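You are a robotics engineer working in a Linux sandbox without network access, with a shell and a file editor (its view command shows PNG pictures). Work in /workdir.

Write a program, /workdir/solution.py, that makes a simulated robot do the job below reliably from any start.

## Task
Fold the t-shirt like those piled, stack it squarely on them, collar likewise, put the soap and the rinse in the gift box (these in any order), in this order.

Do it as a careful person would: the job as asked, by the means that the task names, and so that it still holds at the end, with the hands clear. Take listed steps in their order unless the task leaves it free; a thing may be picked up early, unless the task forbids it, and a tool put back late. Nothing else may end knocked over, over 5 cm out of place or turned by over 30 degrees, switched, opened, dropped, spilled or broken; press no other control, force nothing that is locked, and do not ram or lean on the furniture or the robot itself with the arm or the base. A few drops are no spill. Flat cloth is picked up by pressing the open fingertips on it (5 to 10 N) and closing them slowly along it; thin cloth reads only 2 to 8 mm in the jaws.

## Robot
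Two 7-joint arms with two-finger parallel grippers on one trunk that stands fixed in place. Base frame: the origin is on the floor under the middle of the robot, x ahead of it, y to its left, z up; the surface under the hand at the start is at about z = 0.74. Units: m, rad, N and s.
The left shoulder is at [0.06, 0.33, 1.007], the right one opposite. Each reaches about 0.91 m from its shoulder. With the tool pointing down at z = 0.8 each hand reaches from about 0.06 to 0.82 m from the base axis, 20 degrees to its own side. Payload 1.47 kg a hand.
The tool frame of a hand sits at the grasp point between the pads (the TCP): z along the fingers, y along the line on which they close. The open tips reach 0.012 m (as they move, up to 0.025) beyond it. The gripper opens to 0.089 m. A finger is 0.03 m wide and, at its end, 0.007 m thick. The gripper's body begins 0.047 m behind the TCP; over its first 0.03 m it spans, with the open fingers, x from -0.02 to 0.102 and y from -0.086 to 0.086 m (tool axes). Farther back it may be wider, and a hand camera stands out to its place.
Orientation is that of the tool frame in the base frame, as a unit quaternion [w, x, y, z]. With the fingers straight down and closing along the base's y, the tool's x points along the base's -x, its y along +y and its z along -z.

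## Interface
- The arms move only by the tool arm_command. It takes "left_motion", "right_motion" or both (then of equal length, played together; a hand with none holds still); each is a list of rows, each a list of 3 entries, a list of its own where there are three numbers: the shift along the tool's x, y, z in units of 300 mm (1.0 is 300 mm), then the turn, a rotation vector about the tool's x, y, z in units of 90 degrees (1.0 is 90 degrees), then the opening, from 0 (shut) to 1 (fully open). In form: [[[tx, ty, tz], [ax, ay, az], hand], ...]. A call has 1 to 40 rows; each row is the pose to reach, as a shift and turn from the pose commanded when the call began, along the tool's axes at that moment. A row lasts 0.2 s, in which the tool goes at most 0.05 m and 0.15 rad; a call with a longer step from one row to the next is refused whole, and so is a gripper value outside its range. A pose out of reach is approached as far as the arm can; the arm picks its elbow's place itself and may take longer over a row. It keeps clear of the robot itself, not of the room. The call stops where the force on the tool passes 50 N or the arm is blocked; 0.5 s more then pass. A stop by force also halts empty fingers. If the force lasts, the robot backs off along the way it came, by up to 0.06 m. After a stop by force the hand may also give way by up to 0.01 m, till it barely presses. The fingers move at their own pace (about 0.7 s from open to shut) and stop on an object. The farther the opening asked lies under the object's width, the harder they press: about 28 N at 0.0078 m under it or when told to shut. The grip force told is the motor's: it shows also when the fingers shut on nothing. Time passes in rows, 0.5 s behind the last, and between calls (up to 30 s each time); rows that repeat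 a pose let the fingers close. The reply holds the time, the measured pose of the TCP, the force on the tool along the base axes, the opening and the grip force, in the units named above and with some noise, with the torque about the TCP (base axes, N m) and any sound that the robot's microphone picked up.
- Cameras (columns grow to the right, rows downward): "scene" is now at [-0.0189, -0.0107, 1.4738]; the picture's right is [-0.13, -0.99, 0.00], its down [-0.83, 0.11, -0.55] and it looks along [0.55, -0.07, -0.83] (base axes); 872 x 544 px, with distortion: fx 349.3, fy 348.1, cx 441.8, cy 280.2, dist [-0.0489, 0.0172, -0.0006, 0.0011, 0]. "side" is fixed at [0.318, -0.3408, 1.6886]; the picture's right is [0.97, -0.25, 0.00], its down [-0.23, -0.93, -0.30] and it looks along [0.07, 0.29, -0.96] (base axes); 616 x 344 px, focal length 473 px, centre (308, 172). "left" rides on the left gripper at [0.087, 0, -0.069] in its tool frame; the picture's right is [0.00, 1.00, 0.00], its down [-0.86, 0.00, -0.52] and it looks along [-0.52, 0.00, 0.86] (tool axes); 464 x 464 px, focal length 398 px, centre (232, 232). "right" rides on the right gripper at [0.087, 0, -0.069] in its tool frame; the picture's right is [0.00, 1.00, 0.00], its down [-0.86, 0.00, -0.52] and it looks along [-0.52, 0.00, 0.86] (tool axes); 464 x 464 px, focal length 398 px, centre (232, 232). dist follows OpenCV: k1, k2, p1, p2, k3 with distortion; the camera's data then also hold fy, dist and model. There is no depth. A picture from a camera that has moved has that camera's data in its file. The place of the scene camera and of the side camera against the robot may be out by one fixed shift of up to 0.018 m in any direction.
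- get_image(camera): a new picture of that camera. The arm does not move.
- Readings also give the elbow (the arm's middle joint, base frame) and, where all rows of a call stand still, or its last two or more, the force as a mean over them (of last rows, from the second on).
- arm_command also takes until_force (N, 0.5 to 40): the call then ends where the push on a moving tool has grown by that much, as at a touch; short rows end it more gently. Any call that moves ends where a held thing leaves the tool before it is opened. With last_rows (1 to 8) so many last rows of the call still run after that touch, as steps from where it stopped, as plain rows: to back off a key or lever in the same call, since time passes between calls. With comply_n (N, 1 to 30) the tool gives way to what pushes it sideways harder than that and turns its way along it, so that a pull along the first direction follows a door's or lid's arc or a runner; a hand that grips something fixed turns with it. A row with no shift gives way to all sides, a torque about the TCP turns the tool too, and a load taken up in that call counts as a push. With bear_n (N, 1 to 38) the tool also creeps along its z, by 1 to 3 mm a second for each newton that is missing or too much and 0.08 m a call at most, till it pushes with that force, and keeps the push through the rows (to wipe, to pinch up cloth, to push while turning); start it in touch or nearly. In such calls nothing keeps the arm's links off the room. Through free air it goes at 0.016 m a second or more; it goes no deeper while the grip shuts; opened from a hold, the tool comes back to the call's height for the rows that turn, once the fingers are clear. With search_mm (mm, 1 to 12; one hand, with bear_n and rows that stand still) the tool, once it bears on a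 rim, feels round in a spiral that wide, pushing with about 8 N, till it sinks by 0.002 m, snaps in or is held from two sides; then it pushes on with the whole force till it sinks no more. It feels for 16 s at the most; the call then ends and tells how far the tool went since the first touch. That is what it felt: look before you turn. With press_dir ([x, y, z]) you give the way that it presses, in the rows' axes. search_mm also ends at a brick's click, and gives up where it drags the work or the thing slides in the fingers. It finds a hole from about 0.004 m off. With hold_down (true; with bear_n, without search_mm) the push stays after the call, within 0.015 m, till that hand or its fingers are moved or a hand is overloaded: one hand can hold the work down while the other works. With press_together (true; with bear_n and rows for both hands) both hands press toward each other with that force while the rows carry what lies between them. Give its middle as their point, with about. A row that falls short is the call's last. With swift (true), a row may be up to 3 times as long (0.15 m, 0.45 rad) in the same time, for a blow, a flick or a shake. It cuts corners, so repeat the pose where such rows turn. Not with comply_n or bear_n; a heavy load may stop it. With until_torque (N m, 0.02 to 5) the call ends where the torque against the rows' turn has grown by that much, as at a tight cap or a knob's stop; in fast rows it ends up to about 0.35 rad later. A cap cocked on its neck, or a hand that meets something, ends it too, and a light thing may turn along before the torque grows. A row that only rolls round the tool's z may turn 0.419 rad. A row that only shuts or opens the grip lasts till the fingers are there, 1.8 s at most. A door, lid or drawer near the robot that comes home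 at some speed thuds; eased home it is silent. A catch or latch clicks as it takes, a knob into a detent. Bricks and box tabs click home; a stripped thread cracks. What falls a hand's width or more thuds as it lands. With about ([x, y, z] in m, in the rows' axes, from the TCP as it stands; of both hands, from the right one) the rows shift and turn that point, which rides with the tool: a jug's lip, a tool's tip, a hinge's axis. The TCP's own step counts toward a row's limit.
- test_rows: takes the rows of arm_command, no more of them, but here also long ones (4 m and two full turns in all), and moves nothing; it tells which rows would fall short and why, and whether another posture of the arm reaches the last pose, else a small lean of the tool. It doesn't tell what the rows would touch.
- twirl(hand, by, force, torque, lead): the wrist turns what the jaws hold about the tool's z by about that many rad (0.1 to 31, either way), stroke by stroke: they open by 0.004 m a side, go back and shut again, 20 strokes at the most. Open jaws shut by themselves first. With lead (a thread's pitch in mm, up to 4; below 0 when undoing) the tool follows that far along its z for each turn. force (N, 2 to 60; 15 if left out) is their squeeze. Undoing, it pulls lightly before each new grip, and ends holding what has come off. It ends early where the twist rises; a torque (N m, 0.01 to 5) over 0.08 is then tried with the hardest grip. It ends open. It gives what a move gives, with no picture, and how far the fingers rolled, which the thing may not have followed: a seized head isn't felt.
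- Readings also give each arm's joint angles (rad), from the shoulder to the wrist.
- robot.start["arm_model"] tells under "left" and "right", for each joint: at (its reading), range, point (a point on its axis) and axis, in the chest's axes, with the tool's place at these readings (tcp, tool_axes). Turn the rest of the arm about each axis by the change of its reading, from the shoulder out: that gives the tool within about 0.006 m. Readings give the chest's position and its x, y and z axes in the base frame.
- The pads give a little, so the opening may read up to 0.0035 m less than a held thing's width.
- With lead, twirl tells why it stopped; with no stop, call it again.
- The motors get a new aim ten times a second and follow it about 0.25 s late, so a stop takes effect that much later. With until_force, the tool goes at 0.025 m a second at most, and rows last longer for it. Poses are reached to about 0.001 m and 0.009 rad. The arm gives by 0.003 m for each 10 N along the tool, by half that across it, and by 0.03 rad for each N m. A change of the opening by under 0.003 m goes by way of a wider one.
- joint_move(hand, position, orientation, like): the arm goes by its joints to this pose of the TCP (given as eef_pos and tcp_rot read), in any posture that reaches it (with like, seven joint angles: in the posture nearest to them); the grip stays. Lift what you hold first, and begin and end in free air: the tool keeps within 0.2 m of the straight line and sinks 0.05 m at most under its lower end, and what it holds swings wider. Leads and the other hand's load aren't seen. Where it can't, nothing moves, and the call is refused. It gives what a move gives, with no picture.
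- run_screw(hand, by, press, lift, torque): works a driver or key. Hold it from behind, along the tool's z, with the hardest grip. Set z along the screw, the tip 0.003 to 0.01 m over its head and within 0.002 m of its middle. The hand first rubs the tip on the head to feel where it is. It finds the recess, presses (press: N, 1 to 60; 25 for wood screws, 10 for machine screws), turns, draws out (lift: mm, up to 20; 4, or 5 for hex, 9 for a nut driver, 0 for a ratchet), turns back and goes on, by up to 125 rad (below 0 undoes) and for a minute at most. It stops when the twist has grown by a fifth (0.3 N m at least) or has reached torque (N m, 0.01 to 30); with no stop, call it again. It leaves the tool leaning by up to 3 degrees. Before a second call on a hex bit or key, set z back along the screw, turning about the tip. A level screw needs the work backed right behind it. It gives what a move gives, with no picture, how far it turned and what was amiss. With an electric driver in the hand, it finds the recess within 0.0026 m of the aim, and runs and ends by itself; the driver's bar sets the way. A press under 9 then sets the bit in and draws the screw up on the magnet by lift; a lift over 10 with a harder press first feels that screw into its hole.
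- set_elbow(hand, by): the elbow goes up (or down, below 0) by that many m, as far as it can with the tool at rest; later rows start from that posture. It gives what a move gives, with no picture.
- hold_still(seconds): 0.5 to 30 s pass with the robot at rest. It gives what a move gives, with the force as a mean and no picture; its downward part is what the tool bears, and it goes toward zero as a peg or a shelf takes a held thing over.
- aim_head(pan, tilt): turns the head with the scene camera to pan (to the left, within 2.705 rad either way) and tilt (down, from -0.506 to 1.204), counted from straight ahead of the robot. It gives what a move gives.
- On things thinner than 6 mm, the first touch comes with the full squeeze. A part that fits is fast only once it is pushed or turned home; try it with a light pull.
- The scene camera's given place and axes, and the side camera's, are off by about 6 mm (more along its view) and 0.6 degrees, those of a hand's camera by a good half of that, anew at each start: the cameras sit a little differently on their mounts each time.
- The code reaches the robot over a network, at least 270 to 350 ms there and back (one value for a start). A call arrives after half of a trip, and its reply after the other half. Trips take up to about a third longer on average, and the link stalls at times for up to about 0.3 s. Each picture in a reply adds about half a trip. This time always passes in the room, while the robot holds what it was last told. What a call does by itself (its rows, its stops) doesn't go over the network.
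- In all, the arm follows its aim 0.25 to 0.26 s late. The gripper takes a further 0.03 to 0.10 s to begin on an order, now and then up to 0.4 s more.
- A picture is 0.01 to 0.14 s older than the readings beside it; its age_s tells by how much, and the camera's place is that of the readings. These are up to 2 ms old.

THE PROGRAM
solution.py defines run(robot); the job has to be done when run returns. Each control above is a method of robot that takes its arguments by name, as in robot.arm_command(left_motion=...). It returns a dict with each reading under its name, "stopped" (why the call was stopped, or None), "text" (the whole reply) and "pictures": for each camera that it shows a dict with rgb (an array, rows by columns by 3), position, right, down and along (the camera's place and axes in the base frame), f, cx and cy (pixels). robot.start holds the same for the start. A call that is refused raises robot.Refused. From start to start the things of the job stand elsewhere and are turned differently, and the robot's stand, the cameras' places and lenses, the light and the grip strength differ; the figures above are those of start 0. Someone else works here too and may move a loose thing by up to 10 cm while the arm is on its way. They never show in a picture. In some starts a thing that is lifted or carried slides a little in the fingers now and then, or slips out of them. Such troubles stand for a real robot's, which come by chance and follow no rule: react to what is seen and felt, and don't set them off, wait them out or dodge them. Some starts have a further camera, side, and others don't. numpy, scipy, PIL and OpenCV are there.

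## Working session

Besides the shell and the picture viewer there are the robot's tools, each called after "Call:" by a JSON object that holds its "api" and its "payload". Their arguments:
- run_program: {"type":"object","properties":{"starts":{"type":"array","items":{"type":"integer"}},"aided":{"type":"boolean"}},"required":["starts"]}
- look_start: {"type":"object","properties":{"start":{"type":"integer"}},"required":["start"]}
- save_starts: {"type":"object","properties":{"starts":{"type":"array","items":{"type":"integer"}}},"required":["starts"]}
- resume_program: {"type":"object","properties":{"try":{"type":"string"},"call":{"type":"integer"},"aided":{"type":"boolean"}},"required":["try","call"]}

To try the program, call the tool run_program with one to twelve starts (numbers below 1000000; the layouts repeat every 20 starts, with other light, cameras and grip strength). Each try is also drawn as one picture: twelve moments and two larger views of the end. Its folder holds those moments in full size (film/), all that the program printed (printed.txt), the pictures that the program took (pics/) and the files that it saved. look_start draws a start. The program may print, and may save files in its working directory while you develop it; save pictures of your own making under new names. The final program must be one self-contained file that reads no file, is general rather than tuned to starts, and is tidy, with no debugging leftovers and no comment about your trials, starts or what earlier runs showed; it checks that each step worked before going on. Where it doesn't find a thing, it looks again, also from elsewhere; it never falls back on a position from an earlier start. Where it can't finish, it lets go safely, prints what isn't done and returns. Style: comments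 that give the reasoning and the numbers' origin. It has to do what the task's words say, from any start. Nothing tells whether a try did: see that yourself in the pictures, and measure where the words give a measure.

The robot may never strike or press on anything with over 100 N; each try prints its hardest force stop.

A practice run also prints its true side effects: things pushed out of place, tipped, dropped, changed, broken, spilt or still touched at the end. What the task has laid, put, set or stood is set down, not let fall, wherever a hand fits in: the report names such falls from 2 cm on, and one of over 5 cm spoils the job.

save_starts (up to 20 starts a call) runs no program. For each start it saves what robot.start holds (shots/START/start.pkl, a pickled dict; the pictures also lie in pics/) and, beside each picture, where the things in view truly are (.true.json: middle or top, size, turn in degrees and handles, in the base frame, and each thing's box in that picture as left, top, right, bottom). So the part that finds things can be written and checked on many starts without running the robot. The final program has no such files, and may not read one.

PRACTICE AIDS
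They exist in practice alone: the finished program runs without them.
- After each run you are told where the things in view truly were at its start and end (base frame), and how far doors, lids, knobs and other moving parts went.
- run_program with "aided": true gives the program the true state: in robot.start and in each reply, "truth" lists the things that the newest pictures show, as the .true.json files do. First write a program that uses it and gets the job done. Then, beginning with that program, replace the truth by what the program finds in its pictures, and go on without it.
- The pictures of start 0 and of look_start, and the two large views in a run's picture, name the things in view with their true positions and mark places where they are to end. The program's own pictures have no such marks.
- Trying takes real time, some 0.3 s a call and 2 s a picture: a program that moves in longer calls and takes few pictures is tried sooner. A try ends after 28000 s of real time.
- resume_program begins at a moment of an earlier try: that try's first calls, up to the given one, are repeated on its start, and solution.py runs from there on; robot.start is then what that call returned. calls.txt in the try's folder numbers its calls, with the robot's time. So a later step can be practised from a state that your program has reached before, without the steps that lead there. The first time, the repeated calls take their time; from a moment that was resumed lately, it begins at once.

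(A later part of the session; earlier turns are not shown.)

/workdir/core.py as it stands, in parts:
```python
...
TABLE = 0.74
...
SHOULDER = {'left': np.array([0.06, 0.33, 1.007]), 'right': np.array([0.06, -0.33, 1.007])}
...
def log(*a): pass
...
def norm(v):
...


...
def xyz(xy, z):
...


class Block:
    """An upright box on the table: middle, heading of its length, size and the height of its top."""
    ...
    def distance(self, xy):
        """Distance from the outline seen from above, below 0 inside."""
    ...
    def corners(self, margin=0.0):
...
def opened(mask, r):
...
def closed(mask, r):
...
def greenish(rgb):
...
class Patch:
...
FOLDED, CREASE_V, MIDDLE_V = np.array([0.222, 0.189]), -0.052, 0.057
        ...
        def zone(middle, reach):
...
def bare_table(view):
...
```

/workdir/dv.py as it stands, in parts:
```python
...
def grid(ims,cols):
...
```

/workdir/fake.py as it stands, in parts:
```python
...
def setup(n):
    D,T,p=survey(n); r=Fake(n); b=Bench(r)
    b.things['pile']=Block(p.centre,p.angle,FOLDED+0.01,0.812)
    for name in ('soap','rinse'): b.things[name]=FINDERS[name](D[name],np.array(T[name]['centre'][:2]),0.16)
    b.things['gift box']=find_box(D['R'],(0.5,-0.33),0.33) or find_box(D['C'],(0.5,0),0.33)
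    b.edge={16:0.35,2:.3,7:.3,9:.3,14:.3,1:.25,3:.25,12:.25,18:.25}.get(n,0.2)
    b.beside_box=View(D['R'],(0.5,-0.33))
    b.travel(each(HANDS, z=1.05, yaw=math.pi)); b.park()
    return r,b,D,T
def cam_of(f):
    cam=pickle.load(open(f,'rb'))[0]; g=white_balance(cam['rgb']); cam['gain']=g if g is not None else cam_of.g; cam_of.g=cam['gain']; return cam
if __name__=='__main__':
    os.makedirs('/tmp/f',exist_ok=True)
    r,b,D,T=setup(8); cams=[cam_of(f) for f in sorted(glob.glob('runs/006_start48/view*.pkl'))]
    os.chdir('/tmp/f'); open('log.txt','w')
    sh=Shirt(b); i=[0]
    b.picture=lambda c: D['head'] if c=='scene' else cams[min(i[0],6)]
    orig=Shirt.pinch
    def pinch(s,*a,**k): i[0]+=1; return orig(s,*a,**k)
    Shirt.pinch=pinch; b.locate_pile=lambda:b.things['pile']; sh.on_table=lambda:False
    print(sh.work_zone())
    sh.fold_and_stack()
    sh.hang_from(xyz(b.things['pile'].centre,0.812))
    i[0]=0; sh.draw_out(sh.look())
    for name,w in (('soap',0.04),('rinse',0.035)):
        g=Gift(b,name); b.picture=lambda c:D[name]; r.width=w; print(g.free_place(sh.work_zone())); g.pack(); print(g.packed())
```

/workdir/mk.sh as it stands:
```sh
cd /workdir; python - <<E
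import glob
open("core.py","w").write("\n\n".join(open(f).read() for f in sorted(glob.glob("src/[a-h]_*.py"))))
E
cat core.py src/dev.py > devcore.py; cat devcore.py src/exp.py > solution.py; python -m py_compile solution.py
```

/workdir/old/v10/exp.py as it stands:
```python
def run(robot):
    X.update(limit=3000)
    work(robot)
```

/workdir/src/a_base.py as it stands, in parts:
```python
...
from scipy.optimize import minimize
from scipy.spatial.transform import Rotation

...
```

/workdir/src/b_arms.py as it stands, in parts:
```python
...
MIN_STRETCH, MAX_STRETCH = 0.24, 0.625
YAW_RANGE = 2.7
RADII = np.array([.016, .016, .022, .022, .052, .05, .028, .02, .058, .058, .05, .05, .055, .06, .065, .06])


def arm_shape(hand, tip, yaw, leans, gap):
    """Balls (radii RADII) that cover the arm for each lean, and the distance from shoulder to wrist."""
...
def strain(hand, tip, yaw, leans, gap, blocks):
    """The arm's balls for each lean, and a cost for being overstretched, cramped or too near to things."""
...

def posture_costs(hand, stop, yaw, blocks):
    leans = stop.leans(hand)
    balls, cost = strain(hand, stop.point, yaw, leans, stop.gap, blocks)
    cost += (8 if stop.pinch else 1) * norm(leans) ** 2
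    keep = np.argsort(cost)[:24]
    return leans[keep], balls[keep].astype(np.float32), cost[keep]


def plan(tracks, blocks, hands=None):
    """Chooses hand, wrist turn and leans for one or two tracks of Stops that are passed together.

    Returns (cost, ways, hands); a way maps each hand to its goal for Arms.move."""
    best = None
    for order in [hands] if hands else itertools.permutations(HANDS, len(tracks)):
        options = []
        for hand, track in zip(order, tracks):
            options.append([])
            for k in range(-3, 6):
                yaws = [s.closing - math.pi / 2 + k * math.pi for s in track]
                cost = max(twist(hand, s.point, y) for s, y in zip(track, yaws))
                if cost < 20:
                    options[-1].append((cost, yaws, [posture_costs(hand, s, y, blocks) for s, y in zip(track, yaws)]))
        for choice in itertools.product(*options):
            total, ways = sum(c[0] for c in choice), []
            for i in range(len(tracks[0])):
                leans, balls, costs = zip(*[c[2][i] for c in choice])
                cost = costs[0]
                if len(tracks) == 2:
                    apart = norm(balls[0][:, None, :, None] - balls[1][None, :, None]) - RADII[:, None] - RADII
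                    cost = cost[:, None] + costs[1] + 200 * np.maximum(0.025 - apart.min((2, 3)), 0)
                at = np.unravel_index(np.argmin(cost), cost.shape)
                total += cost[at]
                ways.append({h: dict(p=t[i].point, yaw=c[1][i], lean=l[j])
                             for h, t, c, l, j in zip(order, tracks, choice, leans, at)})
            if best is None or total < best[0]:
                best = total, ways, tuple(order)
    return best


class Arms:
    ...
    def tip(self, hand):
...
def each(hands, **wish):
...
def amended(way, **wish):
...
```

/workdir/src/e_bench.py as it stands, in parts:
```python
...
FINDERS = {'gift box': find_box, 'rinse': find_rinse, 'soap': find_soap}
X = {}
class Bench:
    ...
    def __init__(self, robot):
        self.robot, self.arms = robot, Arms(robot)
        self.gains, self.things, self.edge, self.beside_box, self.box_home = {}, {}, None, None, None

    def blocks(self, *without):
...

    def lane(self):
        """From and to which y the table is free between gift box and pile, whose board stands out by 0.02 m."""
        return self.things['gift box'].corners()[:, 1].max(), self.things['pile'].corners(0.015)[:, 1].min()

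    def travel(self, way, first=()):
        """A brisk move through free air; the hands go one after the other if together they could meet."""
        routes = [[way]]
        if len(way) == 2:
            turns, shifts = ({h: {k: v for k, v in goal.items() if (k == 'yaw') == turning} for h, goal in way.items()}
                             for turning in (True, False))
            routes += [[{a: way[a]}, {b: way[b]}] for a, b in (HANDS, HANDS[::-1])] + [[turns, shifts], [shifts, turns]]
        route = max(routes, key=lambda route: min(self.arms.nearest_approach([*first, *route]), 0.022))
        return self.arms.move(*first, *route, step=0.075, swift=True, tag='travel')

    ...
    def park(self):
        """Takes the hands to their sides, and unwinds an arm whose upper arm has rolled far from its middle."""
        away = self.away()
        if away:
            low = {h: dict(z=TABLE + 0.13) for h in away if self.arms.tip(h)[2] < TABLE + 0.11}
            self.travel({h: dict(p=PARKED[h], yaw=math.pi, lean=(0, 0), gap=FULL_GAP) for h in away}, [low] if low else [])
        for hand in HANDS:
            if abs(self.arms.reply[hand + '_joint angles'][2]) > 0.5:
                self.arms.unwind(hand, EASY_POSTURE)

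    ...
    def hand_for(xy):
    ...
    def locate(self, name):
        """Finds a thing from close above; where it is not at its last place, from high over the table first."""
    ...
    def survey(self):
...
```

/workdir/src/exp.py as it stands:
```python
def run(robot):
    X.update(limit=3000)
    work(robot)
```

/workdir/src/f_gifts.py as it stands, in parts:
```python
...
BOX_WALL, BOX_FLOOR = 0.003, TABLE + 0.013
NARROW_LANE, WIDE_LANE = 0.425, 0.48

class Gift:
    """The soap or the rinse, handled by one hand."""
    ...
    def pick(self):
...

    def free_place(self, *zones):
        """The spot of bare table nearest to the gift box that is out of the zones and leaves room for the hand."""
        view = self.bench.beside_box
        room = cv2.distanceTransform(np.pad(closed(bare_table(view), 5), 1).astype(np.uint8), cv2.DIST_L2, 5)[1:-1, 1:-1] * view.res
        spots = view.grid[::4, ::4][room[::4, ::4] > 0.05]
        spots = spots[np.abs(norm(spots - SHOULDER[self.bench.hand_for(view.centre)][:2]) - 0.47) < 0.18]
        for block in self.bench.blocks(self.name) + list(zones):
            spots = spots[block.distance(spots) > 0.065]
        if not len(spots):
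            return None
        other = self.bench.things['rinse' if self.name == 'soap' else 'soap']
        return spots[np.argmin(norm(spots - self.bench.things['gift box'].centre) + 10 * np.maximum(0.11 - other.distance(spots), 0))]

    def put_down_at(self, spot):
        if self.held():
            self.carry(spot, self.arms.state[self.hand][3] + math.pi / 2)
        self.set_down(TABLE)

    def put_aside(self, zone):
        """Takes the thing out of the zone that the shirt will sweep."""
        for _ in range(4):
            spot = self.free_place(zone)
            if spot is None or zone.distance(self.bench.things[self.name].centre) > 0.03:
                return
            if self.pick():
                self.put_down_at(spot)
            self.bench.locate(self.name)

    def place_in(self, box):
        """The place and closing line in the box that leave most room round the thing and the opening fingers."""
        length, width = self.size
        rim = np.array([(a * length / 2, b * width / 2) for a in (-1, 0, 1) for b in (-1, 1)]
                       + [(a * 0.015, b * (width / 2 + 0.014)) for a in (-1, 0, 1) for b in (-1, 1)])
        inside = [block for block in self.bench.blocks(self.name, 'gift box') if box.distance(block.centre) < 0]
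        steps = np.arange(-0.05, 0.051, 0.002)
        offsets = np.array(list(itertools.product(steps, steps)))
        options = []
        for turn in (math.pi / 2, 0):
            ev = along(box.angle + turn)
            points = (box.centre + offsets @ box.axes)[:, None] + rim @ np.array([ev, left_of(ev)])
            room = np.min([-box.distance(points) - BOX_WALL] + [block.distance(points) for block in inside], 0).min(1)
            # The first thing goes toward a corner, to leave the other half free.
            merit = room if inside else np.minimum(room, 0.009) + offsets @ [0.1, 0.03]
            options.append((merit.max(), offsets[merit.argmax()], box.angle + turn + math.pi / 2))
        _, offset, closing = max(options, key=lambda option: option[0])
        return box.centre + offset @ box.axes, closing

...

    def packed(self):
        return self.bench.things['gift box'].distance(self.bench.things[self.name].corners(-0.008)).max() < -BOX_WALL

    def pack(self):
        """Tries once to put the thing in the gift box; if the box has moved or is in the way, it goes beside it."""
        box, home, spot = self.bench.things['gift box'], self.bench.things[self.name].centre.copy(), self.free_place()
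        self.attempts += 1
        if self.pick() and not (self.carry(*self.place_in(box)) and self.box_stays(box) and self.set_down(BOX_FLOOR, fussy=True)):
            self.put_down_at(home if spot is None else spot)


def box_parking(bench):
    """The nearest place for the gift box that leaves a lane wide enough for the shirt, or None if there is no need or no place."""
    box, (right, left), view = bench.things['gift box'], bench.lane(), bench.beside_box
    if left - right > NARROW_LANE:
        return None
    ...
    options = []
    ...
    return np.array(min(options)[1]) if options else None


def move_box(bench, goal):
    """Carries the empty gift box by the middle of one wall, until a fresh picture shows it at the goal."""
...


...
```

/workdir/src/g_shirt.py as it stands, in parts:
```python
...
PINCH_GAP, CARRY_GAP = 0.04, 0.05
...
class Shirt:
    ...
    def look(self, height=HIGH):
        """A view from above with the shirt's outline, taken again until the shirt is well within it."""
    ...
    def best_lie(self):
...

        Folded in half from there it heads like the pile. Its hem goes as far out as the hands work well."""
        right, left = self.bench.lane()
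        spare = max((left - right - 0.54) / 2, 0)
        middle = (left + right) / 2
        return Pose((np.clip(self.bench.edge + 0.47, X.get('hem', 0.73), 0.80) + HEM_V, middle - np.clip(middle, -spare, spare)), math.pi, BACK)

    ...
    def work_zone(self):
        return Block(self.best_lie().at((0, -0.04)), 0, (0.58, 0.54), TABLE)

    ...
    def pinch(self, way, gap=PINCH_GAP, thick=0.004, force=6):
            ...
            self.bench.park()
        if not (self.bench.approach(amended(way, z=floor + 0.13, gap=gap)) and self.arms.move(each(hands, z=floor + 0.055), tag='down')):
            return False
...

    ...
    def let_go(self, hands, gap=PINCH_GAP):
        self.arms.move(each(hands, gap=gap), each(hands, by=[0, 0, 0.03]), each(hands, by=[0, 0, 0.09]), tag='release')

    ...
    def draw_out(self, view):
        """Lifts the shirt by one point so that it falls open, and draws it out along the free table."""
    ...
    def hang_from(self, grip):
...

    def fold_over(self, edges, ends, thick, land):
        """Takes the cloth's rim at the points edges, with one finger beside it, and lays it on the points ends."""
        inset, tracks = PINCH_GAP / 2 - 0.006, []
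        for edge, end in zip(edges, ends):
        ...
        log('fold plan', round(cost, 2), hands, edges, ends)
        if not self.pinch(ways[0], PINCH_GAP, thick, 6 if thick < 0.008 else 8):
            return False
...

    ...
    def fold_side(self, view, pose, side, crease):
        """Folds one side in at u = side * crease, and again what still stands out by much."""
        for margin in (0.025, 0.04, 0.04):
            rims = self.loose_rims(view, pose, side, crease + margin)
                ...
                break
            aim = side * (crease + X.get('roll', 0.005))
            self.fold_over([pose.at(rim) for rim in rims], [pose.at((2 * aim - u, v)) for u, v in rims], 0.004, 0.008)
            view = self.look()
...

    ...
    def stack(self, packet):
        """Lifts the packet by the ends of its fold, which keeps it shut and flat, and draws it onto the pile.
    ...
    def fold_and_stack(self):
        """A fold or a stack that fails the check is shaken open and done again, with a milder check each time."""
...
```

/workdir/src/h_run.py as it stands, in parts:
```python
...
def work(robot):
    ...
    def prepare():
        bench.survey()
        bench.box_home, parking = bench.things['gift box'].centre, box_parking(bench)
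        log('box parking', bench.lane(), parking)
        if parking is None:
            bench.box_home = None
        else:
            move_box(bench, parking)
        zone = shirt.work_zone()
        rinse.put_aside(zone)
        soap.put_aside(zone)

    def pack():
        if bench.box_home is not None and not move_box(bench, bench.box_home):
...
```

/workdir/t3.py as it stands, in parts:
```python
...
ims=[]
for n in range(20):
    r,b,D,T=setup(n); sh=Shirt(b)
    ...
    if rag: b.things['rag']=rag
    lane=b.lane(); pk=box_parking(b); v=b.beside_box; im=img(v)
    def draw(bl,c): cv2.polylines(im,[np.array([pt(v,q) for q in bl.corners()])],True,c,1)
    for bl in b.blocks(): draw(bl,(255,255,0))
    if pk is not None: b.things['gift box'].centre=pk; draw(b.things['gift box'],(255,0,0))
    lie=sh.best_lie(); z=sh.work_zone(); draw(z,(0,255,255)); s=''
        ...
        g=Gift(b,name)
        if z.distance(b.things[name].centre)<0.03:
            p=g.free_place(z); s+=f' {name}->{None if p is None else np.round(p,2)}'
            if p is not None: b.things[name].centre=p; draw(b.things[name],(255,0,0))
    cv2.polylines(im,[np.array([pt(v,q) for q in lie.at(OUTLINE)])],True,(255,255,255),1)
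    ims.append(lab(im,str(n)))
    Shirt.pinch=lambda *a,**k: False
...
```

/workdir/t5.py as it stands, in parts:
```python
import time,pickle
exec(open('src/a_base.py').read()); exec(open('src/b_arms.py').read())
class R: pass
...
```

View /workdir/v/a.png

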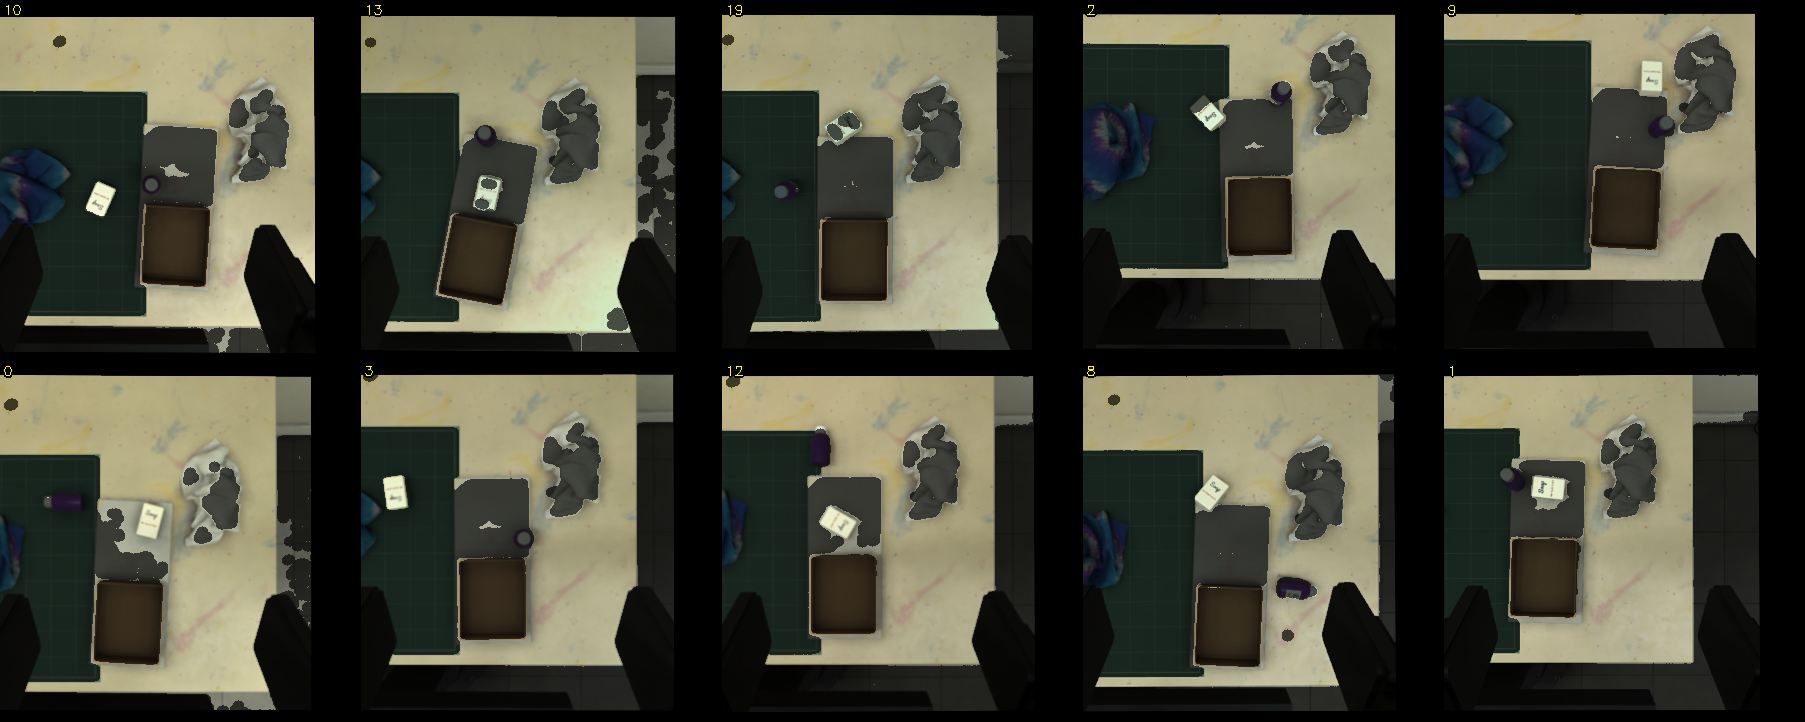

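```bash
cd /workdir; python - <<'E'
def sub(f,a,b,n=1):
    s=open(f).read(); assert s.count(a)>=1,(f,a); open(f,'w').write(s.replace(a,b) if n==0 else s.replace(a,b,n))
def between(f,a,b,new):
    s=open(f).read(); i=s.index(a); j=s.index(b,i); open(f,'w').write(s[:i]+new+s[j:])
f='src/e_bench.py'
between(f,"    def lane(self)","    def travel(self",'''    def lane_beside(self, box):
        """From and to which y the table is free between the box and the pile, whose board stands out a little."""
        return box.corners()[:, 1].max(), self.things['pile'].corners(0.015)[:, 1].min()

''')
sub(f,"self.gains, self.things, self.edge, self.beside_box, self.box_home = {}, {}, None, None, None","self.gains, self.things = {}, {}\n        self.edge = self.lane = self.beside_box = self.box_home = None")
sub('src/g_shirt.py',"self.bench.lane()","self.bench.lane",0)
f='src/f_gifts.py'
between(f,"    def free_place","    def put_down_at",'''    def free_place(self, *zones):
        """A spot of bare table near the gift box that is out of the zones, within easy reach and roomy for the hand."""
        view, other = self.bench.beside_box, self.bench.things['rinse' if self.name == 'soap' else 'soap']
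        bare = np.pad(closed(opened(bare_table(view), 2), 5), 1).astype(np.uint8)
        room = cv2.distanceTransform(bare, cv2.DIST_L2, 5)[1:-1:4, 1:-1:4].ravel() * view.res
        spots = view.grid[::4, ::4].reshape(-1, 2)
        flaws = [5 * (0.05 - room), np.abs(norm(spots - SHOULDER[self.bench.hand_for(view.centre)][:2]) - 0.47) - 0.18,
                 (0.11 - other.distance(spots)) / 2] + [0.065 - block.distance(spots) for block in self.bench.blocks(self.name) + list(zones)]
        return spots[np.argmin(norm(spots - self.bench.things['gift box'].centre) + 15 * np.maximum(flaws, 0).sum(0))]

''')
between(f,"    def put_aside","    def place_in",'''    def put_aside(self, *zones):
        """Takes the thing out of the zones that the shirt and the box will sweep."""
        for _ in range(4):
            spot = self.free_place(*zones)
            here, there = np.min([zone.distance([self.bench.things[self.name].centre, spot]) for zone in zones], 0)
            if here > min(0.03, there - 0.02):
                return
            if self.pick():
                self.put_down_at(spot)
            self.bench.locate(self.name)

''')
sub(f,"box, home, spot = self.bench.things['gift box'], self.bench.things[self.name].centre.copy(), self.free_place()","box, spot = self.bench.things['gift box'], self.free_place()")
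sub(f,"self.put_down_at(home if spot is None else spot)","self.put_down_at(spot)")
between(f,"def box_parking","def move_box",'''def box_berth(bench):
    """Where the gift box is to stand during the folding: in its place, or as near to it as leaves the shirt a lane."""
    box, view = bench.things['gift box'], bench.beside_box
    if np.ptp(bench.lane_beside(box)) > NARROW_LANE:
        return box
    table = cv2.convexHull(view.grid[opened(bare_table(view) | greenish(view.rgb), 6)].astype(np.float32))
    options = [(math.inf, box)]
    for shift in itertools.product(np.arange(-0.2, 0.21, 0.01), np.arange(-0.25, -0.02, 0.01)):
        moved = Block(box.centre + shift, box.angle, box.size, box.top)
        if (moved.corners()[:, 0].min() > bench.edge + 0.02 and all(cv2.pointPolygonTest(table, tuple(c), True) > 0.01 for c in moved.corners())
                and all(min(moved.distance(b.corners()).min(), b.distance(moved.corners()).min()) > 0.02 for b in bench.blocks(*FINDERS))):
            options.append((norm(shift) + 5 * max(WIDE_LANE - np.ptp(bench.lane_beside(moved)), 0), moved))
    return min(options, key=lambda option: option[0])[1]


''')
sub(f,"NARROW_LANE, WIDE_LANE = 0.425, 0.48","NARROW_LANE, WIDE_LANE = 0.42, 0.465")
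f='src/h_run.py'
between(f,"        bench.survey()","    def pack",'''        bench.survey()
        box, berth = bench.things['gift box'], box_berth(bench)
        bench.lane = bench.lane_beside(berth)
        log('berth', bench.lane, berth)
        for gift in (rinse, soap):
            gift.put_aside(shirt.work_zone(), *([] if berth is box else [berth]))
        if berth is not box:
            bench.box_home = box.centre
            move_box(bench, berth.centre)
            bench.lane = bench.lane_beside(bench.things['gift box'])

''')
f='src/g_shirt.py'
sub(f,"(0.58, 0.54), TABLE)","(0.58, 0.47), TABLE)")
sub(f,"self.bench.edge + 0.47,","self.bench.edge + 0.46,")
sub(f,'''    def fold_over(self, edges, ends, thick, land):
        """Takes the cloth's rim at the points edges, with one finger beside it, and lays it on the points ends."""
''','''    def fold_over(self, edges, ends, thick, land, limit=math.inf):
        """Takes the cloth's rim at the points edges, with one finger beside it, and lays it on the points ends.

        Where two hands would be too cramped for the limit, only the last point is taken."""
''')
sub(f,'''        if not self.pinch(ways[0], PINCH_GAP, thick,''','''        if cost > limit and len(tracks) == 2:
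            _, ways, hands = plan(tracks[1:], self.bench.blocks())
        if not self.pinch(ways[0], PINCH_GAP, thick,''')
sub(f,"for u, v in rims], 0.004, 0.008)","for u, v in rims], 0.004, 0.008, X.get('solo', 12))")
sub(f,"for margin in (0.025, 0.04, 0.04):","for margin in (0.025, 0.035, 0.04, 0.04):")
open('src/exp.py','w').write('''def run(robot):
    X.update(limit=2300)
    V = N // 20
    if V == 14: X.update(path2=((0.27, 0.47, 0), (0.50, 0.50, 0.12), (0.48, 0.45, 0.1), (0.30, 0.12, 0.12), (0.08, 0.03, 0.06), (0, 0.01, 0.04)))
    if V == 15: X.update(solo=-1)
    work(robot)
''')
E
sh mk.sh; python - <<'E'
s=open('/workdir/t3.py').read()
s=s.replace("lane=b.lane(); pk=box_parking(b);","lane=b.lane_beside(b.things['gift box']); be=box_berth(b); pk=None if be is b.things['gift box'] else be.centre; b.lane=b.lane_beside(be);")
s=s.replace("if pk is not None: b.things['gift box'].centre=pk; draw(b.things['gift box'],(255,0,0))","draw(be,(255,0,0))")
s=s.replace("if z.distance(b.things[name].centre)<0.03:","if min(z.distance(b.things[name].centre),9 if pk is None else be.distance(b.things[name].centre))<0.03:").replace("g.free_place(z)","g.free_place(z,be)")
s=s.replace("    ims.append(","    b.things['gift box']=be\n    ims.append(")
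s=s.replace("for n in range(20):","for n in (2,9,10,11,14,17,16,1):")
open('/workdir/t3.py','w').write(s)
s=open('/workdir/fake.py').read()
s=s.replace("    b.travel(each(","    b.lane=b.lane_beside(b.things['gift box'])\n    b.travel(each(")
s=s[:s.index("if __name__")]+'''if __name__=='__main__':
    os.makedirs('/tmp/f',exist_ok=True)
    r,b,D,T=setup(8); cams=[cam_of(f) for f in sorted(glob.glob('runs/006_start48/view*.pkl'))]
    c=np.array([0.47,-0.0,0]); M=np.diag([-1.,-1,1])
    for cam in cams:
        cam['position']=c+M@(cam['position']-c)
        for k in ('right','down','along'): cam[k]=M@cam[k]
    os.chdir('/tmp/f'); open('log.txt','w')
    sh=Shirt(b); i=[0]
    b.picture=lambda c: D['head'] if c=='scene' else cams[min(i[0],6)]
    orig=Shirt.pinch
    def pinch(s,*a,**k): i[0]+=1; return orig(s,*a,**k)
    Shirt.pinch=pinch; b.locate_pile=lambda:b.things['pile']; sh.on_table=lambda:False
    X['leeways']=(1,)
    try: sh.fold_and_stack()
    except Trouble as t: print(t)
    sh.stack(Block((0.62,0),0.1,FOLDED,TABLE+0.018))
    sh.hang_from(xyz(b.things['pile'].centre,0.812))
    i[0]=0; sh.draw_out(sh.look())
    b.locate=lambda n:b.things[n]
    print(move_box(b,b.things['gift box'].centre+[0,-0.08]))
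    for name,w in (('soap',0.04),('rinse',0.035)):
        g=Gift(b,name); b.picture=lambda c:D[name]; r.width=w; g.put_aside(sh.work_zone()); g.pack(); print(g.packed())
'''
open('/workdir/fake.py','w').write(s)
E
python t3.py; rm -f log.txt; time python fake.py; grep -E "plan|fit|packet|shifted" /tmp/f/log.txt | cut -c1-170; grep -oE "^c=-?[0-9.]+\[[^]]*\] [a-z ]*" /tmp/f/log.txt | sort | head -8
```

```text
2 lane 0.414 [ 0.43 -0.44] [ 0.49 -0.15]  soap->[ 0.45 -0.57] | carry 1.94 (0.03, 0, 0) 6.2s | folds [11.13, 4.18, 2.09] | lay [(0.29, 21.3), (0.3, 21.3), (28.4, 21.83), (0.92, 21.83)]
9 lane 0.399 [ 0.45 -0.47] [ 0.49 -0.17]  | carry 3.8 (0.03, 0, 0) 6.2s | folds [18.05, 0.81, 2.56] | lay [(0.31, 21.13), (0.31, 21.13), (33.49, 22.0), (0.99, 22.0)]
10 lane 0.469 None [ 0.46 -0.09]  rinse->[ 0.44 -0.51] soap->[ 0.66 -0.39] | carry 1.58 (0.03, 0, 0) 6.1s | folds [1.38, 1.55, 1.22] | lay [(0.21, 20.4), (0.22, 20.4), (2.52, 20.62), (1.23, 20.62)]
11 lane 0.339 [ 0.4  -0.26] [0.46 0.05]  soap->[ 0.41 -0.39] | carry 4.02 (0.03, 0, 0) 6.3s | folds [1.01, 1.03, 0.65] | lay [(0.37, 20.47), (1.19, 20.47), (0.16, 20.42), (0.21, 20.42)]
14 lane 0.341 [ 0.5  -0.46] [ 0.49 -0.15]  rinse->[ 0.37 -0.51] soap->[ 0.5 -0.6] | carry 1.79 (0.03, 0, 0) 6.1s | folds [8.94, 1.2, 2.04] | lay [(0.29, 21.15), (0.28, 21.15), (27.68, 21.83), (0.92, 21.83)]
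17 lane 0.402 [ 0.35 -0.41] [ 0.46 -0.11]  rinse->[ 0.35 -0.54] soap->[ 0.65 -0.41] | carry 2.57 (0.03, 0, 0) 6.6s | folds [1.19, 1.25, 1.93] | lay [(0.21, 20.49), (0.19, 20.49), (4.11, 20.79), (0.65, 20.79)]
16 lane 0.480 None [ 0.53 -0.03]  rinse->[ 0.52 -0.47] | carry 9.31 (0, 0, 0) 6.5s | folds [3.46, 3.21, 0.7] | lay [(0.55, 22.43), (18.38, 22.43), (30.78, 22.1), (0.75, 22.1)]
1 lane 0.461 None [0.46 0.05]  rinse->[ 0.44 -0.38] | carry 24.46 (0, 0.012, -0.06) 6.5s | folds [1.41, 1.03, 0.65] | lay [(0.3, 20.86), (2.09, 20.86), (0.21, 20.73), (0.21, 20.73)]
the t-shirt would not lie flat
False
False
True
fit Pose([0.4116, 0.129],101.7,1,misfit 0.835) 0.030403999999999997
hem guesses [(Pose([0.6247, 0.1736],43.7,-1,misfit 0.542), 0.22)]
lay plan [np.float64(0.31), np.float64(0.56), np.float64(1.08), np.float64(0.35), np.float64(0.58), np.float64(0.96), np.float64(0.54), np.float64(0.79), np.float64(1.19)
fit Pose([0.4978, -0.1564],274.2,1,misfit 0.497) 0.081216
hem guesses [(Pose([0.4955, -0.1596],273.4,1,misfit 0.083), 0.22), (Pose([0.4955, -0.1596],-86.6,1,misfit 0.083), 0.42)]
hem [(array([0.638, 0.11 ]), array([-1.   , -0.021]), array([ 0.021, -1.   ])), (array([0.322, 0.09 ]), array([0.995, 0.099]), array([ 0.099, -0.995]))] Pose([0.456, -0.0
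lay plan [np.float64(0.19), np.float64(20.59), np.float64(21.79), np.float64(21.31), np.float64(20.46), np.float64(21.79), np.float64(21.18), np.float64(20.56), np.float6
fit Pose([0.3877, -0.0186],181.6,1,misfit 0.049) 0.145
hem guesses [(Pose([0.3869, -0.0166],181.0,1,misfit 0.094), 0.3), (Pose([0.3869, -0.0168],181.3,1,misfit 0.094), 0.22)]
hem [(array([ 0.656, -0.154]), array([0.002, 1.   ]), array([-1.   ,  0.002])), (array([0.652, 0.136]), array([ 0.002, -1.   ]), array([-1.   , -0.002]))] Pose([0.456, -0
lay plan [np.float64(0.1), np.float64(20.48), np.float64(20.78), np.float64(21.25), np.float64(20.8), np.float64(20.85), np.float64(21.66), np.float64(20.6), np.float64(2
fit Pose([0.389, -0.0242],182.0,1,misfit 0.370) 0.109716
hem guesses [(Pose([0.3731, -0.123],261.1,1,misfit 0.253), 0.22)]
lay plan [np.float64(11.21), np.float64(14.82), np.float64(11.5), np.float64(8.83), np.float64(9.1), np.float64(2.67), np.float64(0.47), np.float64(0.61), np.float64(1.22
fit Pose([0.3728, 0.0271],190.3,-1,misfit 0.638) 0.071544
hem guesses [(Pose([0.4077, -0.2178],276.2,-1,misfit 0.363), 0.22), (Pose([0.5022, 0.1717],91.6,1,misfit 0.393), 0.42)]
lay plan [np.float64(9.29), np.float64(13.84), np.float64(11.07), np.float64(2.06), np.float64(6.02), np.float64(2.68), np.float64(0.47), np.float64(0.61), np.float64(1.2
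fit Pose([0.5078, -0.0219],1.8,-1,misfit 0.737) 0.03902
hem guesses [(Pose([0.5034, -0.2078],267.9,1,misfit 0.478), 0.22), (Pose([0.6146, 0.1686],87.1,1,misfit 0.478), 0.42)]
lay plan [np.float64(0.96), np.float64(1.21), np.float64(1.62), np.float64(0.97), np.float64(1.2), np.float64(1.74), np.float64(0.73), np.float64(0.96), np.float64(1.41),
fit Pose([0.633, -0.3738],346.5,-1,misfit 0.673) 0.054192
hem guesses [(Pose([0.5148, -0.5141],256.3,-1,misfit 0.434), 0.22), (Pose([0.5148, -0.5141],-103.7,-1,misfit 0.434), 0.42)]
lay plan [np.float64(74.21), np.float64(74.46), np.float64(74.91), np.float64(74.97), np.float64(75.13), np.float64(75.88), np.float64(73.89), np.float64(74.07), np.float
fit Pose([0.633, -0.3738],346.5,-1,misfit 0.673) 0.054192
hem guesses [(Pose([0.5148, -0.5141],256.3,-1,misfit 0.434), 0.22), (Pose([0.5148, -0.5141],-103.7,-1,misfit 0.434), 0.42)]
lay plan [np.float64(74.21), np.float64(74.46), np.float64(74.91), np.float64(74.97), np.float64(75.13), np.float64(75.88), np.float64(73.89), np.float64(74.07), np.float
fit Pose([0.633, -0.3738],346.5,-1,misfit 0.673) 0.054192
hem guesses [(Pose([0.5148, -0.5141],256.3,-1,misfit 0.434), 0.22), (Pose([0.5148, -0.5141],-103.7,-1,misfit 0.434), 0.42)]
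lay plan [np.float64(74.21), np.float64(74.46), np.float64(74.91), np.float64(74.97), np.float64(75.13), np.float64(75.88), np.float64(73.89), np.float64(74.07), np.float
fit Pose([0.633, -0.3738],346.5,-1,misfit 0.673) 0.054192
hem guesses [(Pose([0.5148, -0.5141],256.3,-1,misfit 0.434), 0.22), (Pose([0.5148, -0.5141],-103.7,-1,misfit 0.434), 0.42)]
lay plan [np.float64(74.21), np.float64(74.46), np.float64(74.91), np.float64(74.97), np.float64(75.13), np.float64(75.88), np.float64(73.89), np.float64(74.07), np.float
carry plan 3.72 ('left', 'right') (0.03, 0, 0)
c=0.00[   47s t=287.4] sweep  l
c=0.00[   47s t=290.4] travel  l
c=0.01[    5s t=25.0] release  l
c=0.01[    5s t=27.6] travel  l
c=0.01[   30s t=174.6] release  l
c=0.01[   30s t=177.2] travel  l
c=0.01[   33s t=205.6] release  l
c=0.01[   33s t=208.2] travel  l/workdir/devcore.py:926: RuntimeWarning: Mean of empty slice.
  log('box stays', brown.sum(), view.covered_by(box, 0.008)[brown].mean())
numpy/_core/_methods.py:144: RuntimeWarning: invalid value encountered in scalar divide
  ret = ret.dtype.type(ret / rcount)

real	0m48.799s
user	0m48.554s
sys	0m0.167s
```

```bash
cd /workdir; sed -i 's/c=np.array(\[0.47,-0.0,0\])/c=np.array([0.503,-0.003,0])/' fake.py; python fake.py 2>&1 | tail -5; grep -E "fold plan|carry plan|fit|packet|shifted" /tmp/f/log.txt | cut -c1-230; grep -E "^c=(-|0.00)" /tmp/f/log.txt | cut -c1-250
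```

```text
  ret = ret.dtype.type(ret / rcount)
the t-shirt would not come to lie folded on the pile
False
False
True
fit Pose([0.4778, 0.1239],100.4,1,misfit 0.835) 0.030403999999999997
hem guesses [(Pose([0.6894, 0.1687],43.4,-1,misfit 0.542), 0.22)]
fit Pose([0.5636, -0.1623],274.2,1,misfit 0.497) 0.081288
hem guesses [(Pose([0.5617, -0.1655],273.3,1,misfit 0.082), 0.22), (Pose([0.5617, -0.1655],-86.7,1,misfit 0.082), 0.42)]
hem [(array([0.706, 0.103]), array([-1.   , -0.003]), array([ 0.003, -1.   ])), (array([0.388, 0.085]), array([0.996, 0.087]), array([ 0.087, -0.996]))] Pose([0.456, -0.0295],180.0,1,misfit 0.000)
fit Pose([0.4538, -0.0247],181.8,1,misfit 0.049) 0.145
flat Pose([0.4538, -0.0247],181.8,1,misfit 0.049) 
fold plan 1.39 ('right', 'left') [array([ 0.7  , -0.164]), array([ 0.416, -0.217])] [array([ 0.697, -0.069]), array([ 0.41 , -0.034])]
side Pose([0.4538, -0.0247],181.8,1,misfit 0.049) 
shifted Pose([0.4569, -0.0352],182.3,1,misfit 0.062)
fold plan 1.32 ('left', 'right') [array([0.701, 0.125]), array([0.401, 0.199])] [array([0.705, 0.034]), array([ 0.412, -0.064])]
side Pose([0.4569, -0.0352],182.3,1,misfit 0.062) 
fold plan 0.67 ('right', 'left') [array([ 0.289, -0.112]), array([0.291, 0.024])] [array([ 0.733, -0.081]), array([0.721, 0.054])]
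half Pose([0.4569, -0.0352],182.3,1,misfit 0.062) 
packet Block([0.6276, -0.0217],-0.8,[0.23, 0.18],0.758) Pose([0.5688, -0.0266],3.0,-1,misfit 0.059) stray 0.001485565556153895
carry plan 3.71 ('left', 'right') (0.03, 0, 0)
carry plan 3.72 ('left', 'right') (0.03, 0, 0)
c=-0.04[   11s t=60.6] travel  l:[0.415, -0.203, 0.871] y=3.17 l=[0.36, 0.06] g=0.0400 F=[-0.3, 0.0, 0.3] e=0.15 r:[0.7, -0.15, 0.871] y=3.17 l=[0.06, 0.05] g=0.0400 F=[0.3, 0.7, 0.3] e=0.24
c=-0.04[   11s t=61.8] down  l:[0.415, -0.203, 0.796] y=3.17 l=[0.36, 0.06] g=0.0400 F=[-0.3, 0.0, 0.3] e=0.18 r:[0.7, -0.15, 0.796] y=3.17 l=[0.06, 0.05] g=0.0400 F=[0.3, 0.7, 0.3] e=0.26
c=0.00[   11s t=63.0] touch  l:[0.415, -0.203, 0.75] y=3.17 l=[0.36, 0.06] g=0.0400 F=[-0.3, 0.0, 0.3] e=0.20 r:[0.7, -0.15, 0.75] y=3.17 l=[0.06, 0.05] g=0.0400 F=[0.3, 0.7, 0.3] e=0.28
c=-0.04[   11s t=78.8] travel  l:[0.701, 0.111, 0.871] y=3.18 l=[0.06, -0.04] g=0.0400 F=[-0.3, 0.0, 0.3] e=0.21 r:[0.402, 0.185, 0.871] y=3.18 l=[0.36, -0.03] g=0.0400 F=[0.3, 0.7, 0.3] e=0.12
c=-0.04[   11s t=80.0] down  l:[0.701, 0.111, 0.796] y=3.18 l=[0.06, -0.04] g=0.0400 F=[-0.3, 0.0, 0.3] e=0.23 r:[0.402, 0.185, 0.796] y=3.18 l=[0.36, -0.03] g=0.0400 F=[0.3, 0.7, 0.3] e=0.15
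c=0.00[   11s t=81.2] touch  l:[0.701, 0.111, 0.75] y=3.18 l=[0.06, -0.04] g=0.0400 F=[-0.3, 0.0, 0.3] e=0.25 r:[0.402, 0.185, 0.75] y=3.18 l=[0.36, -0.03] g=0.0400 F=[0.3, 0.7, 0.3] e=0.17
c=0.00[   25s t=152.6] sweep  l:[0.348, 0.483, 0.944] y=4.28 l=[-0.28, -0.11] g=0.0250 F=[-0.3, 0.0, 0.3] e=0.07 r:[0.29, 0.359, 0.944] y=4.28 l=[0.24, 0.18] g=0.0250 F=[0.3, 0.7, 0.3] e=0.19
c=0.00[   25s t=155.6] travel  l:[0.5, 0.42, 1.0] y=3.14 l=[0.0, 0.0] g=0.0890 F=[-0.3, 0.0, 0.3] e=0.06 r:[0.5, -0.42, 1.0] y=3.14 l=[0.0, 0.0] g=0.0890 F=[0.3, 0.7, 0.3] e=0.10
```

```bash
cd /workdir; python - <<'E'
def sub(f,a,b,n=1):
    s=open(f).read(); assert s.count(a)>=1,(f,a); open(f,'w').write(s.replace(a,b) if n==0 else s.replace(a,b,n))
def between(f,a,b,new):
    s=open(f).read(); i=s.index(a); j=s.index(b,i); open(f,'w').write(s[:i]+new+s[j:])
f='src/b_arms.py'
between(f,"def posture_costs","def plan(",'''def posture_costs(hand, stop, yaw, blocks, hover):
    """The best leans for a Stop, their costs, and the arm's balls there and, if it is to hover, above."""
    leans = stop.leans(hand)
    balls, cost = strain(hand, stop.point, yaw, leans, stop.gap, blocks)
    cost += (8 if stop.pinch else 1) * norm(leans) ** 2
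    keep = np.argsort(cost)[:32]
    levels = [balls[keep]] + [arm_shape(hand, stop.point + [0, 0, HOVER], yaw, leans[keep], max(stop.gap, 0.03))[0]] * hover
    return leans[keep], np.array(levels, np.float32), cost[keep]


''')
sub(f,"[posture_costs(hand, s, y, blocks) for s, y in zip(track, yaws)]","[posture_costs(hand, s, y, blocks, s in (track[0], track[-1])) for s, y in zip(track, yaws)]")
sub(f,'''                    apart = norm(balls[0][:, None, :, None] - balls[1][None, :, None]) - RADII[:, None] - RADII
                    cost = cost[:, None] + costs[1] + 200 * np.maximum(0.025 - apart.min((2, 3)), 0)
''','''                    apart = np.min([(cdist(a.reshape(-1, 3), b.reshape(-1, 3)).reshape(a.shape[:2] + b.shape[:2])
                                     - RADII[:, None, None] - RADII).min((1, 3)) for a, b in zip(*balls)], 0)
                    cost = cost[:, None] + costs[1] + 200 * np.maximum(0.025 - apart, 0)
''')
sub(f,"np.array(levels, np.float32)","levels")
sub(f,"YAW_RANGE = 2.7\n","YAW_RANGE = 2.7\nHOVER = 0.115\n")
sub('src/a_base.py',"from scipy.spatial.transform","from scipy.spatial.distance import cdist\nfrom scipy.spatial.transform")
sub('src/g_shirt.py',"amended(way, z=floor + 0.13, gap=gap)","amended(way, z=floor + HOVER, gap=gap)")
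sub('src/g_shirt.py',"each(hands, by=[0, 0, 0.09])","each(hands, by=[0, 0, HOVER - 0.04])",0)
sub('src/e_bench.py',"low = {h: dict(z=TABLE + 0.13) for h in away if self.arms.tip(h)[2] < TABLE + 0.11}","low = {h: dict(z=TABLE + HOVER) for h in away if self.arms.tip(h)[2] < TABLE + 0.1}")
E
sh mk.sh; python t2.py; sed -i 's/for n in (2,9,10,11,14,17,16,1):/for n in range(20):/' t3.py; python t3.py | sed 's/lane.*| carry/carry/'; rm -f log.txt
```

```text
0.68 -0.11    6.9r    2.1r    4.9r |    0.2r    0.2r    0.2r |
0.68 0    1.4l    1.2r    0.5l |    1.4r    1.2l    0.5r |
0.68 0.12    0.2l    0.2l    0.2l |    6.7l    2.1l    4.8l |
0.72 -0.11    7.8r    3.6r    5.4r |    0.5r    0.5r    0.2r |
0.72 0    4.4l    1.6r    1.0l |    4.4r    1.6l    1.0r |
0.72 0.12    0.5l    0.5l    0.2l |    7.6l    4.2l    5.1l |
0.76 -0.11   10.5r    5.7r    7.2r |    1.6r    1.6r    0.4r |
0.76 0   10.9r    1.8r    2.5l |   10.9l    1.8l    2.5r |
0.76 0.12    1.3l    1.3l    0.4l |   10.2l    6.3l    6.9l |
0.8 -0.11   17.2r    8.3r   13.3r |    4.2r    3.6l    1.2r |
0.8 0   15.9r    2.7r   11.8r |   15.9l    2.7l   11.8l |
0.8 0.12    2.9l    2.9l    1.2l |   20.5l    9.0l   16.7l |
far
0.235 -0.11    0.1l    2.1l
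0.235 0    0.1r    0.1l
0.235 0.12    2.6r    0.1r
0.285 -0.11    0.1r    2.6l
0.285 0    0.1r    0.1l
0.285 0.12    3.2r    0.1r
0.335 -0.11    0.2r    3.1l
0.335 0    0.3r    0.3l
0.335 0.12    3.7r    0.2l
0 carry 3.84 (0.03, 0, 0) 3.5s | folds [6.95, 5.87, 0.54] | lay [(0.31, 20.56), (0.33, 20.56), (0.21, 20.5), (0.27, 20.5)]
1 carry 24.46 (0, 0.012, -0.06) 3.7s | folds [1.87, 6.98, 0.65] | lay [(0.53, 21.09), (2.09, 21.09), (0.21, 20.79), (0.27, 20.79)]
2 carry 1.94 (0.03, 0, 0) 4.0s | folds [18.59, 4.18, 2.09] | lay [(0.31, 21.32), (0.33, 21.32), (28.94, 22.38), (1.41, 22.38)]
3 carry 5.16 (0.03, 0, 0) 3.9s | folds [3.42, 6.45, 0.54] | lay [(0.47, 20.92), (1.28, 20.92), (0.44, 20.73), (0.33, 20.73)]
4 carry 2.64 (0.03, 0, 0) 4.1s | folds [8.19, 5.11, 0.54] | lay [(0.24, 20.47), (0.16, 20.47), (0.72, 20.59), (0.37, 20.59)]
5 carry 5.38 (0.03, 0, 0) 3.9s | folds [1.05, 7.86, 1.58] | lay [(1.42, 21.15), (3.35, 21.15), (0.19, 20.51), (0.21, 20.51)]
6 carry 4.02 (0.03, 0, 0) 3.8s | folds [2.91, 6.54, 0.54] | lay [(0.37, 20.59), (0.58, 20.59), (0.16, 20.47), (0.24, 20.47)]
7 carry 2.93 (0.03, 0, 0) 3.7s | folds [10.82, 3.04, 0.6] | lay [(0.34, 21.49), (0.99, 21.49), (13.52, 21.61), (0.8, 21.61)]
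8 carry 3.71 (0.03, 0, 0) 3.8s | folds [7.9, 2.87, 0.54] | lay [(0.24, 20.47), (0.16, 20.47), (0.58, 20.59), (0.37, 20.59)]
9 carry 3.8 (0.03, 0, 0) 3.7s | folds [24.9, 0.81, 2.56] | lay [(0.31, 21.27), (0.31, 21.27), (34.15, 22.76), (1.65, 22.76)]
10 carry 1.58 (0.03, 0, 0) 3.8s | folds [9.33, 1.55, 1.22] | lay [(0.21, 20.44), (0.22, 20.44), (2.52, 20.96), (1.52, 20.96)]
11 carry 4.02 (0.03, 0, 0) 3.9s | folds [1.87, 6.96, 0.65] | lay [(0.51, 20.63), (1.19, 20.63), (0.16, 20.44), (0.24, 20.44)]
12 carry 4.3 (0.03, 0, 0) 3.8s | folds [4.94, 6.33, 0.54] | lay [(0.45, 20.9), (1.28, 20.9), (0.44, 20.74), (0.33, 20.74)]
13 carry 1.96 (0.03, 0, 0) 3.8s | folds [6.8, 13.14, 0.54] | lay [(0.33, 20.58), (0.33, 20.58), (0.21, 20.52), (0.27, 20.52)]
14 carry 1.79 (0.03, 0, 0) 3.7s | folds [16.45, 1.2, 2.04] | lay [(0.31, 21.2), (0.31, 21.2), (28.13, 22.38), (1.41, 22.38)]
15 carry 1.74 (0.03, 0, 0) 3.7s | folds [8.18, 7.51, 0.54] | lay [(0.24, 20.47), (0.27, 20.47), (0.72, 20.59), (0.37, 20.59)]
16 carry 9.31 (0, 0, 0) 3.9s | folds [13.64, 11.67, 0.7] | lay [(0.64, 22.52), (18.38, 22.52), (27.33, 22.3), (0.95, 22.3)]
17 carry 2.57 (0.03, 0, 0) 3.8s | folds [9.36, 1.37, 1.93] | lay [(0.21, 20.58), (0.19, 20.58), (4.11, 21.27), (1.04, 21.27)]
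18 carry 3.85 (0.03, 0, 0) 3.7s | folds [7.55, 5.35, 0.54] | lay [(0.36, 20.87), (0.64, 20.87), (0.96, 20.79), (0.36, 20.79)]
19 carry 3.84 (0.03, 0, 0) 3.7s | folds [7.47, 6.04, 0.54] | lay [(0.27, 20.5), (0.21, 20.5), (0.33, 20.58), (0.33, 20.58)]
```

```bash
cd /workdir; python - <<'E'
def sub(f,a,b,n=1):
    s=open(f).read(); assert s.count(a)>=1,(f,a); open(f,'w').write(s.replace(a,b) if n==0 else s.replace(a,b,n))
sub('src/g_shirt.py','''            aim = side *''','''            rims = rims[::X.get('order', 1)]
            aim = side *''')
open('src/exp.py','w').write('''def run(robot):
    X.update(limit=2400, solo=-1, order=1 if N % 2 == 0 else -1)
    V = N // 20
    if V == 14: X.update(path2=((0.27, 0.47, 0), (0.50, 0.50, 0.12), (0.48, 0.45, 0.1), (0.30, 0.12, 0.12), (0.08, 0.03, 0.06), (0, 0.01, 0.04)))
    if V == 15: X.update(solo=6, order=1)
    work(robot)
''')
E
sh mk.sh; python fake.py 2>&1 | tail -4
```

```text
the t-shirt would not come to lie folded on the pile
False
False
True
```

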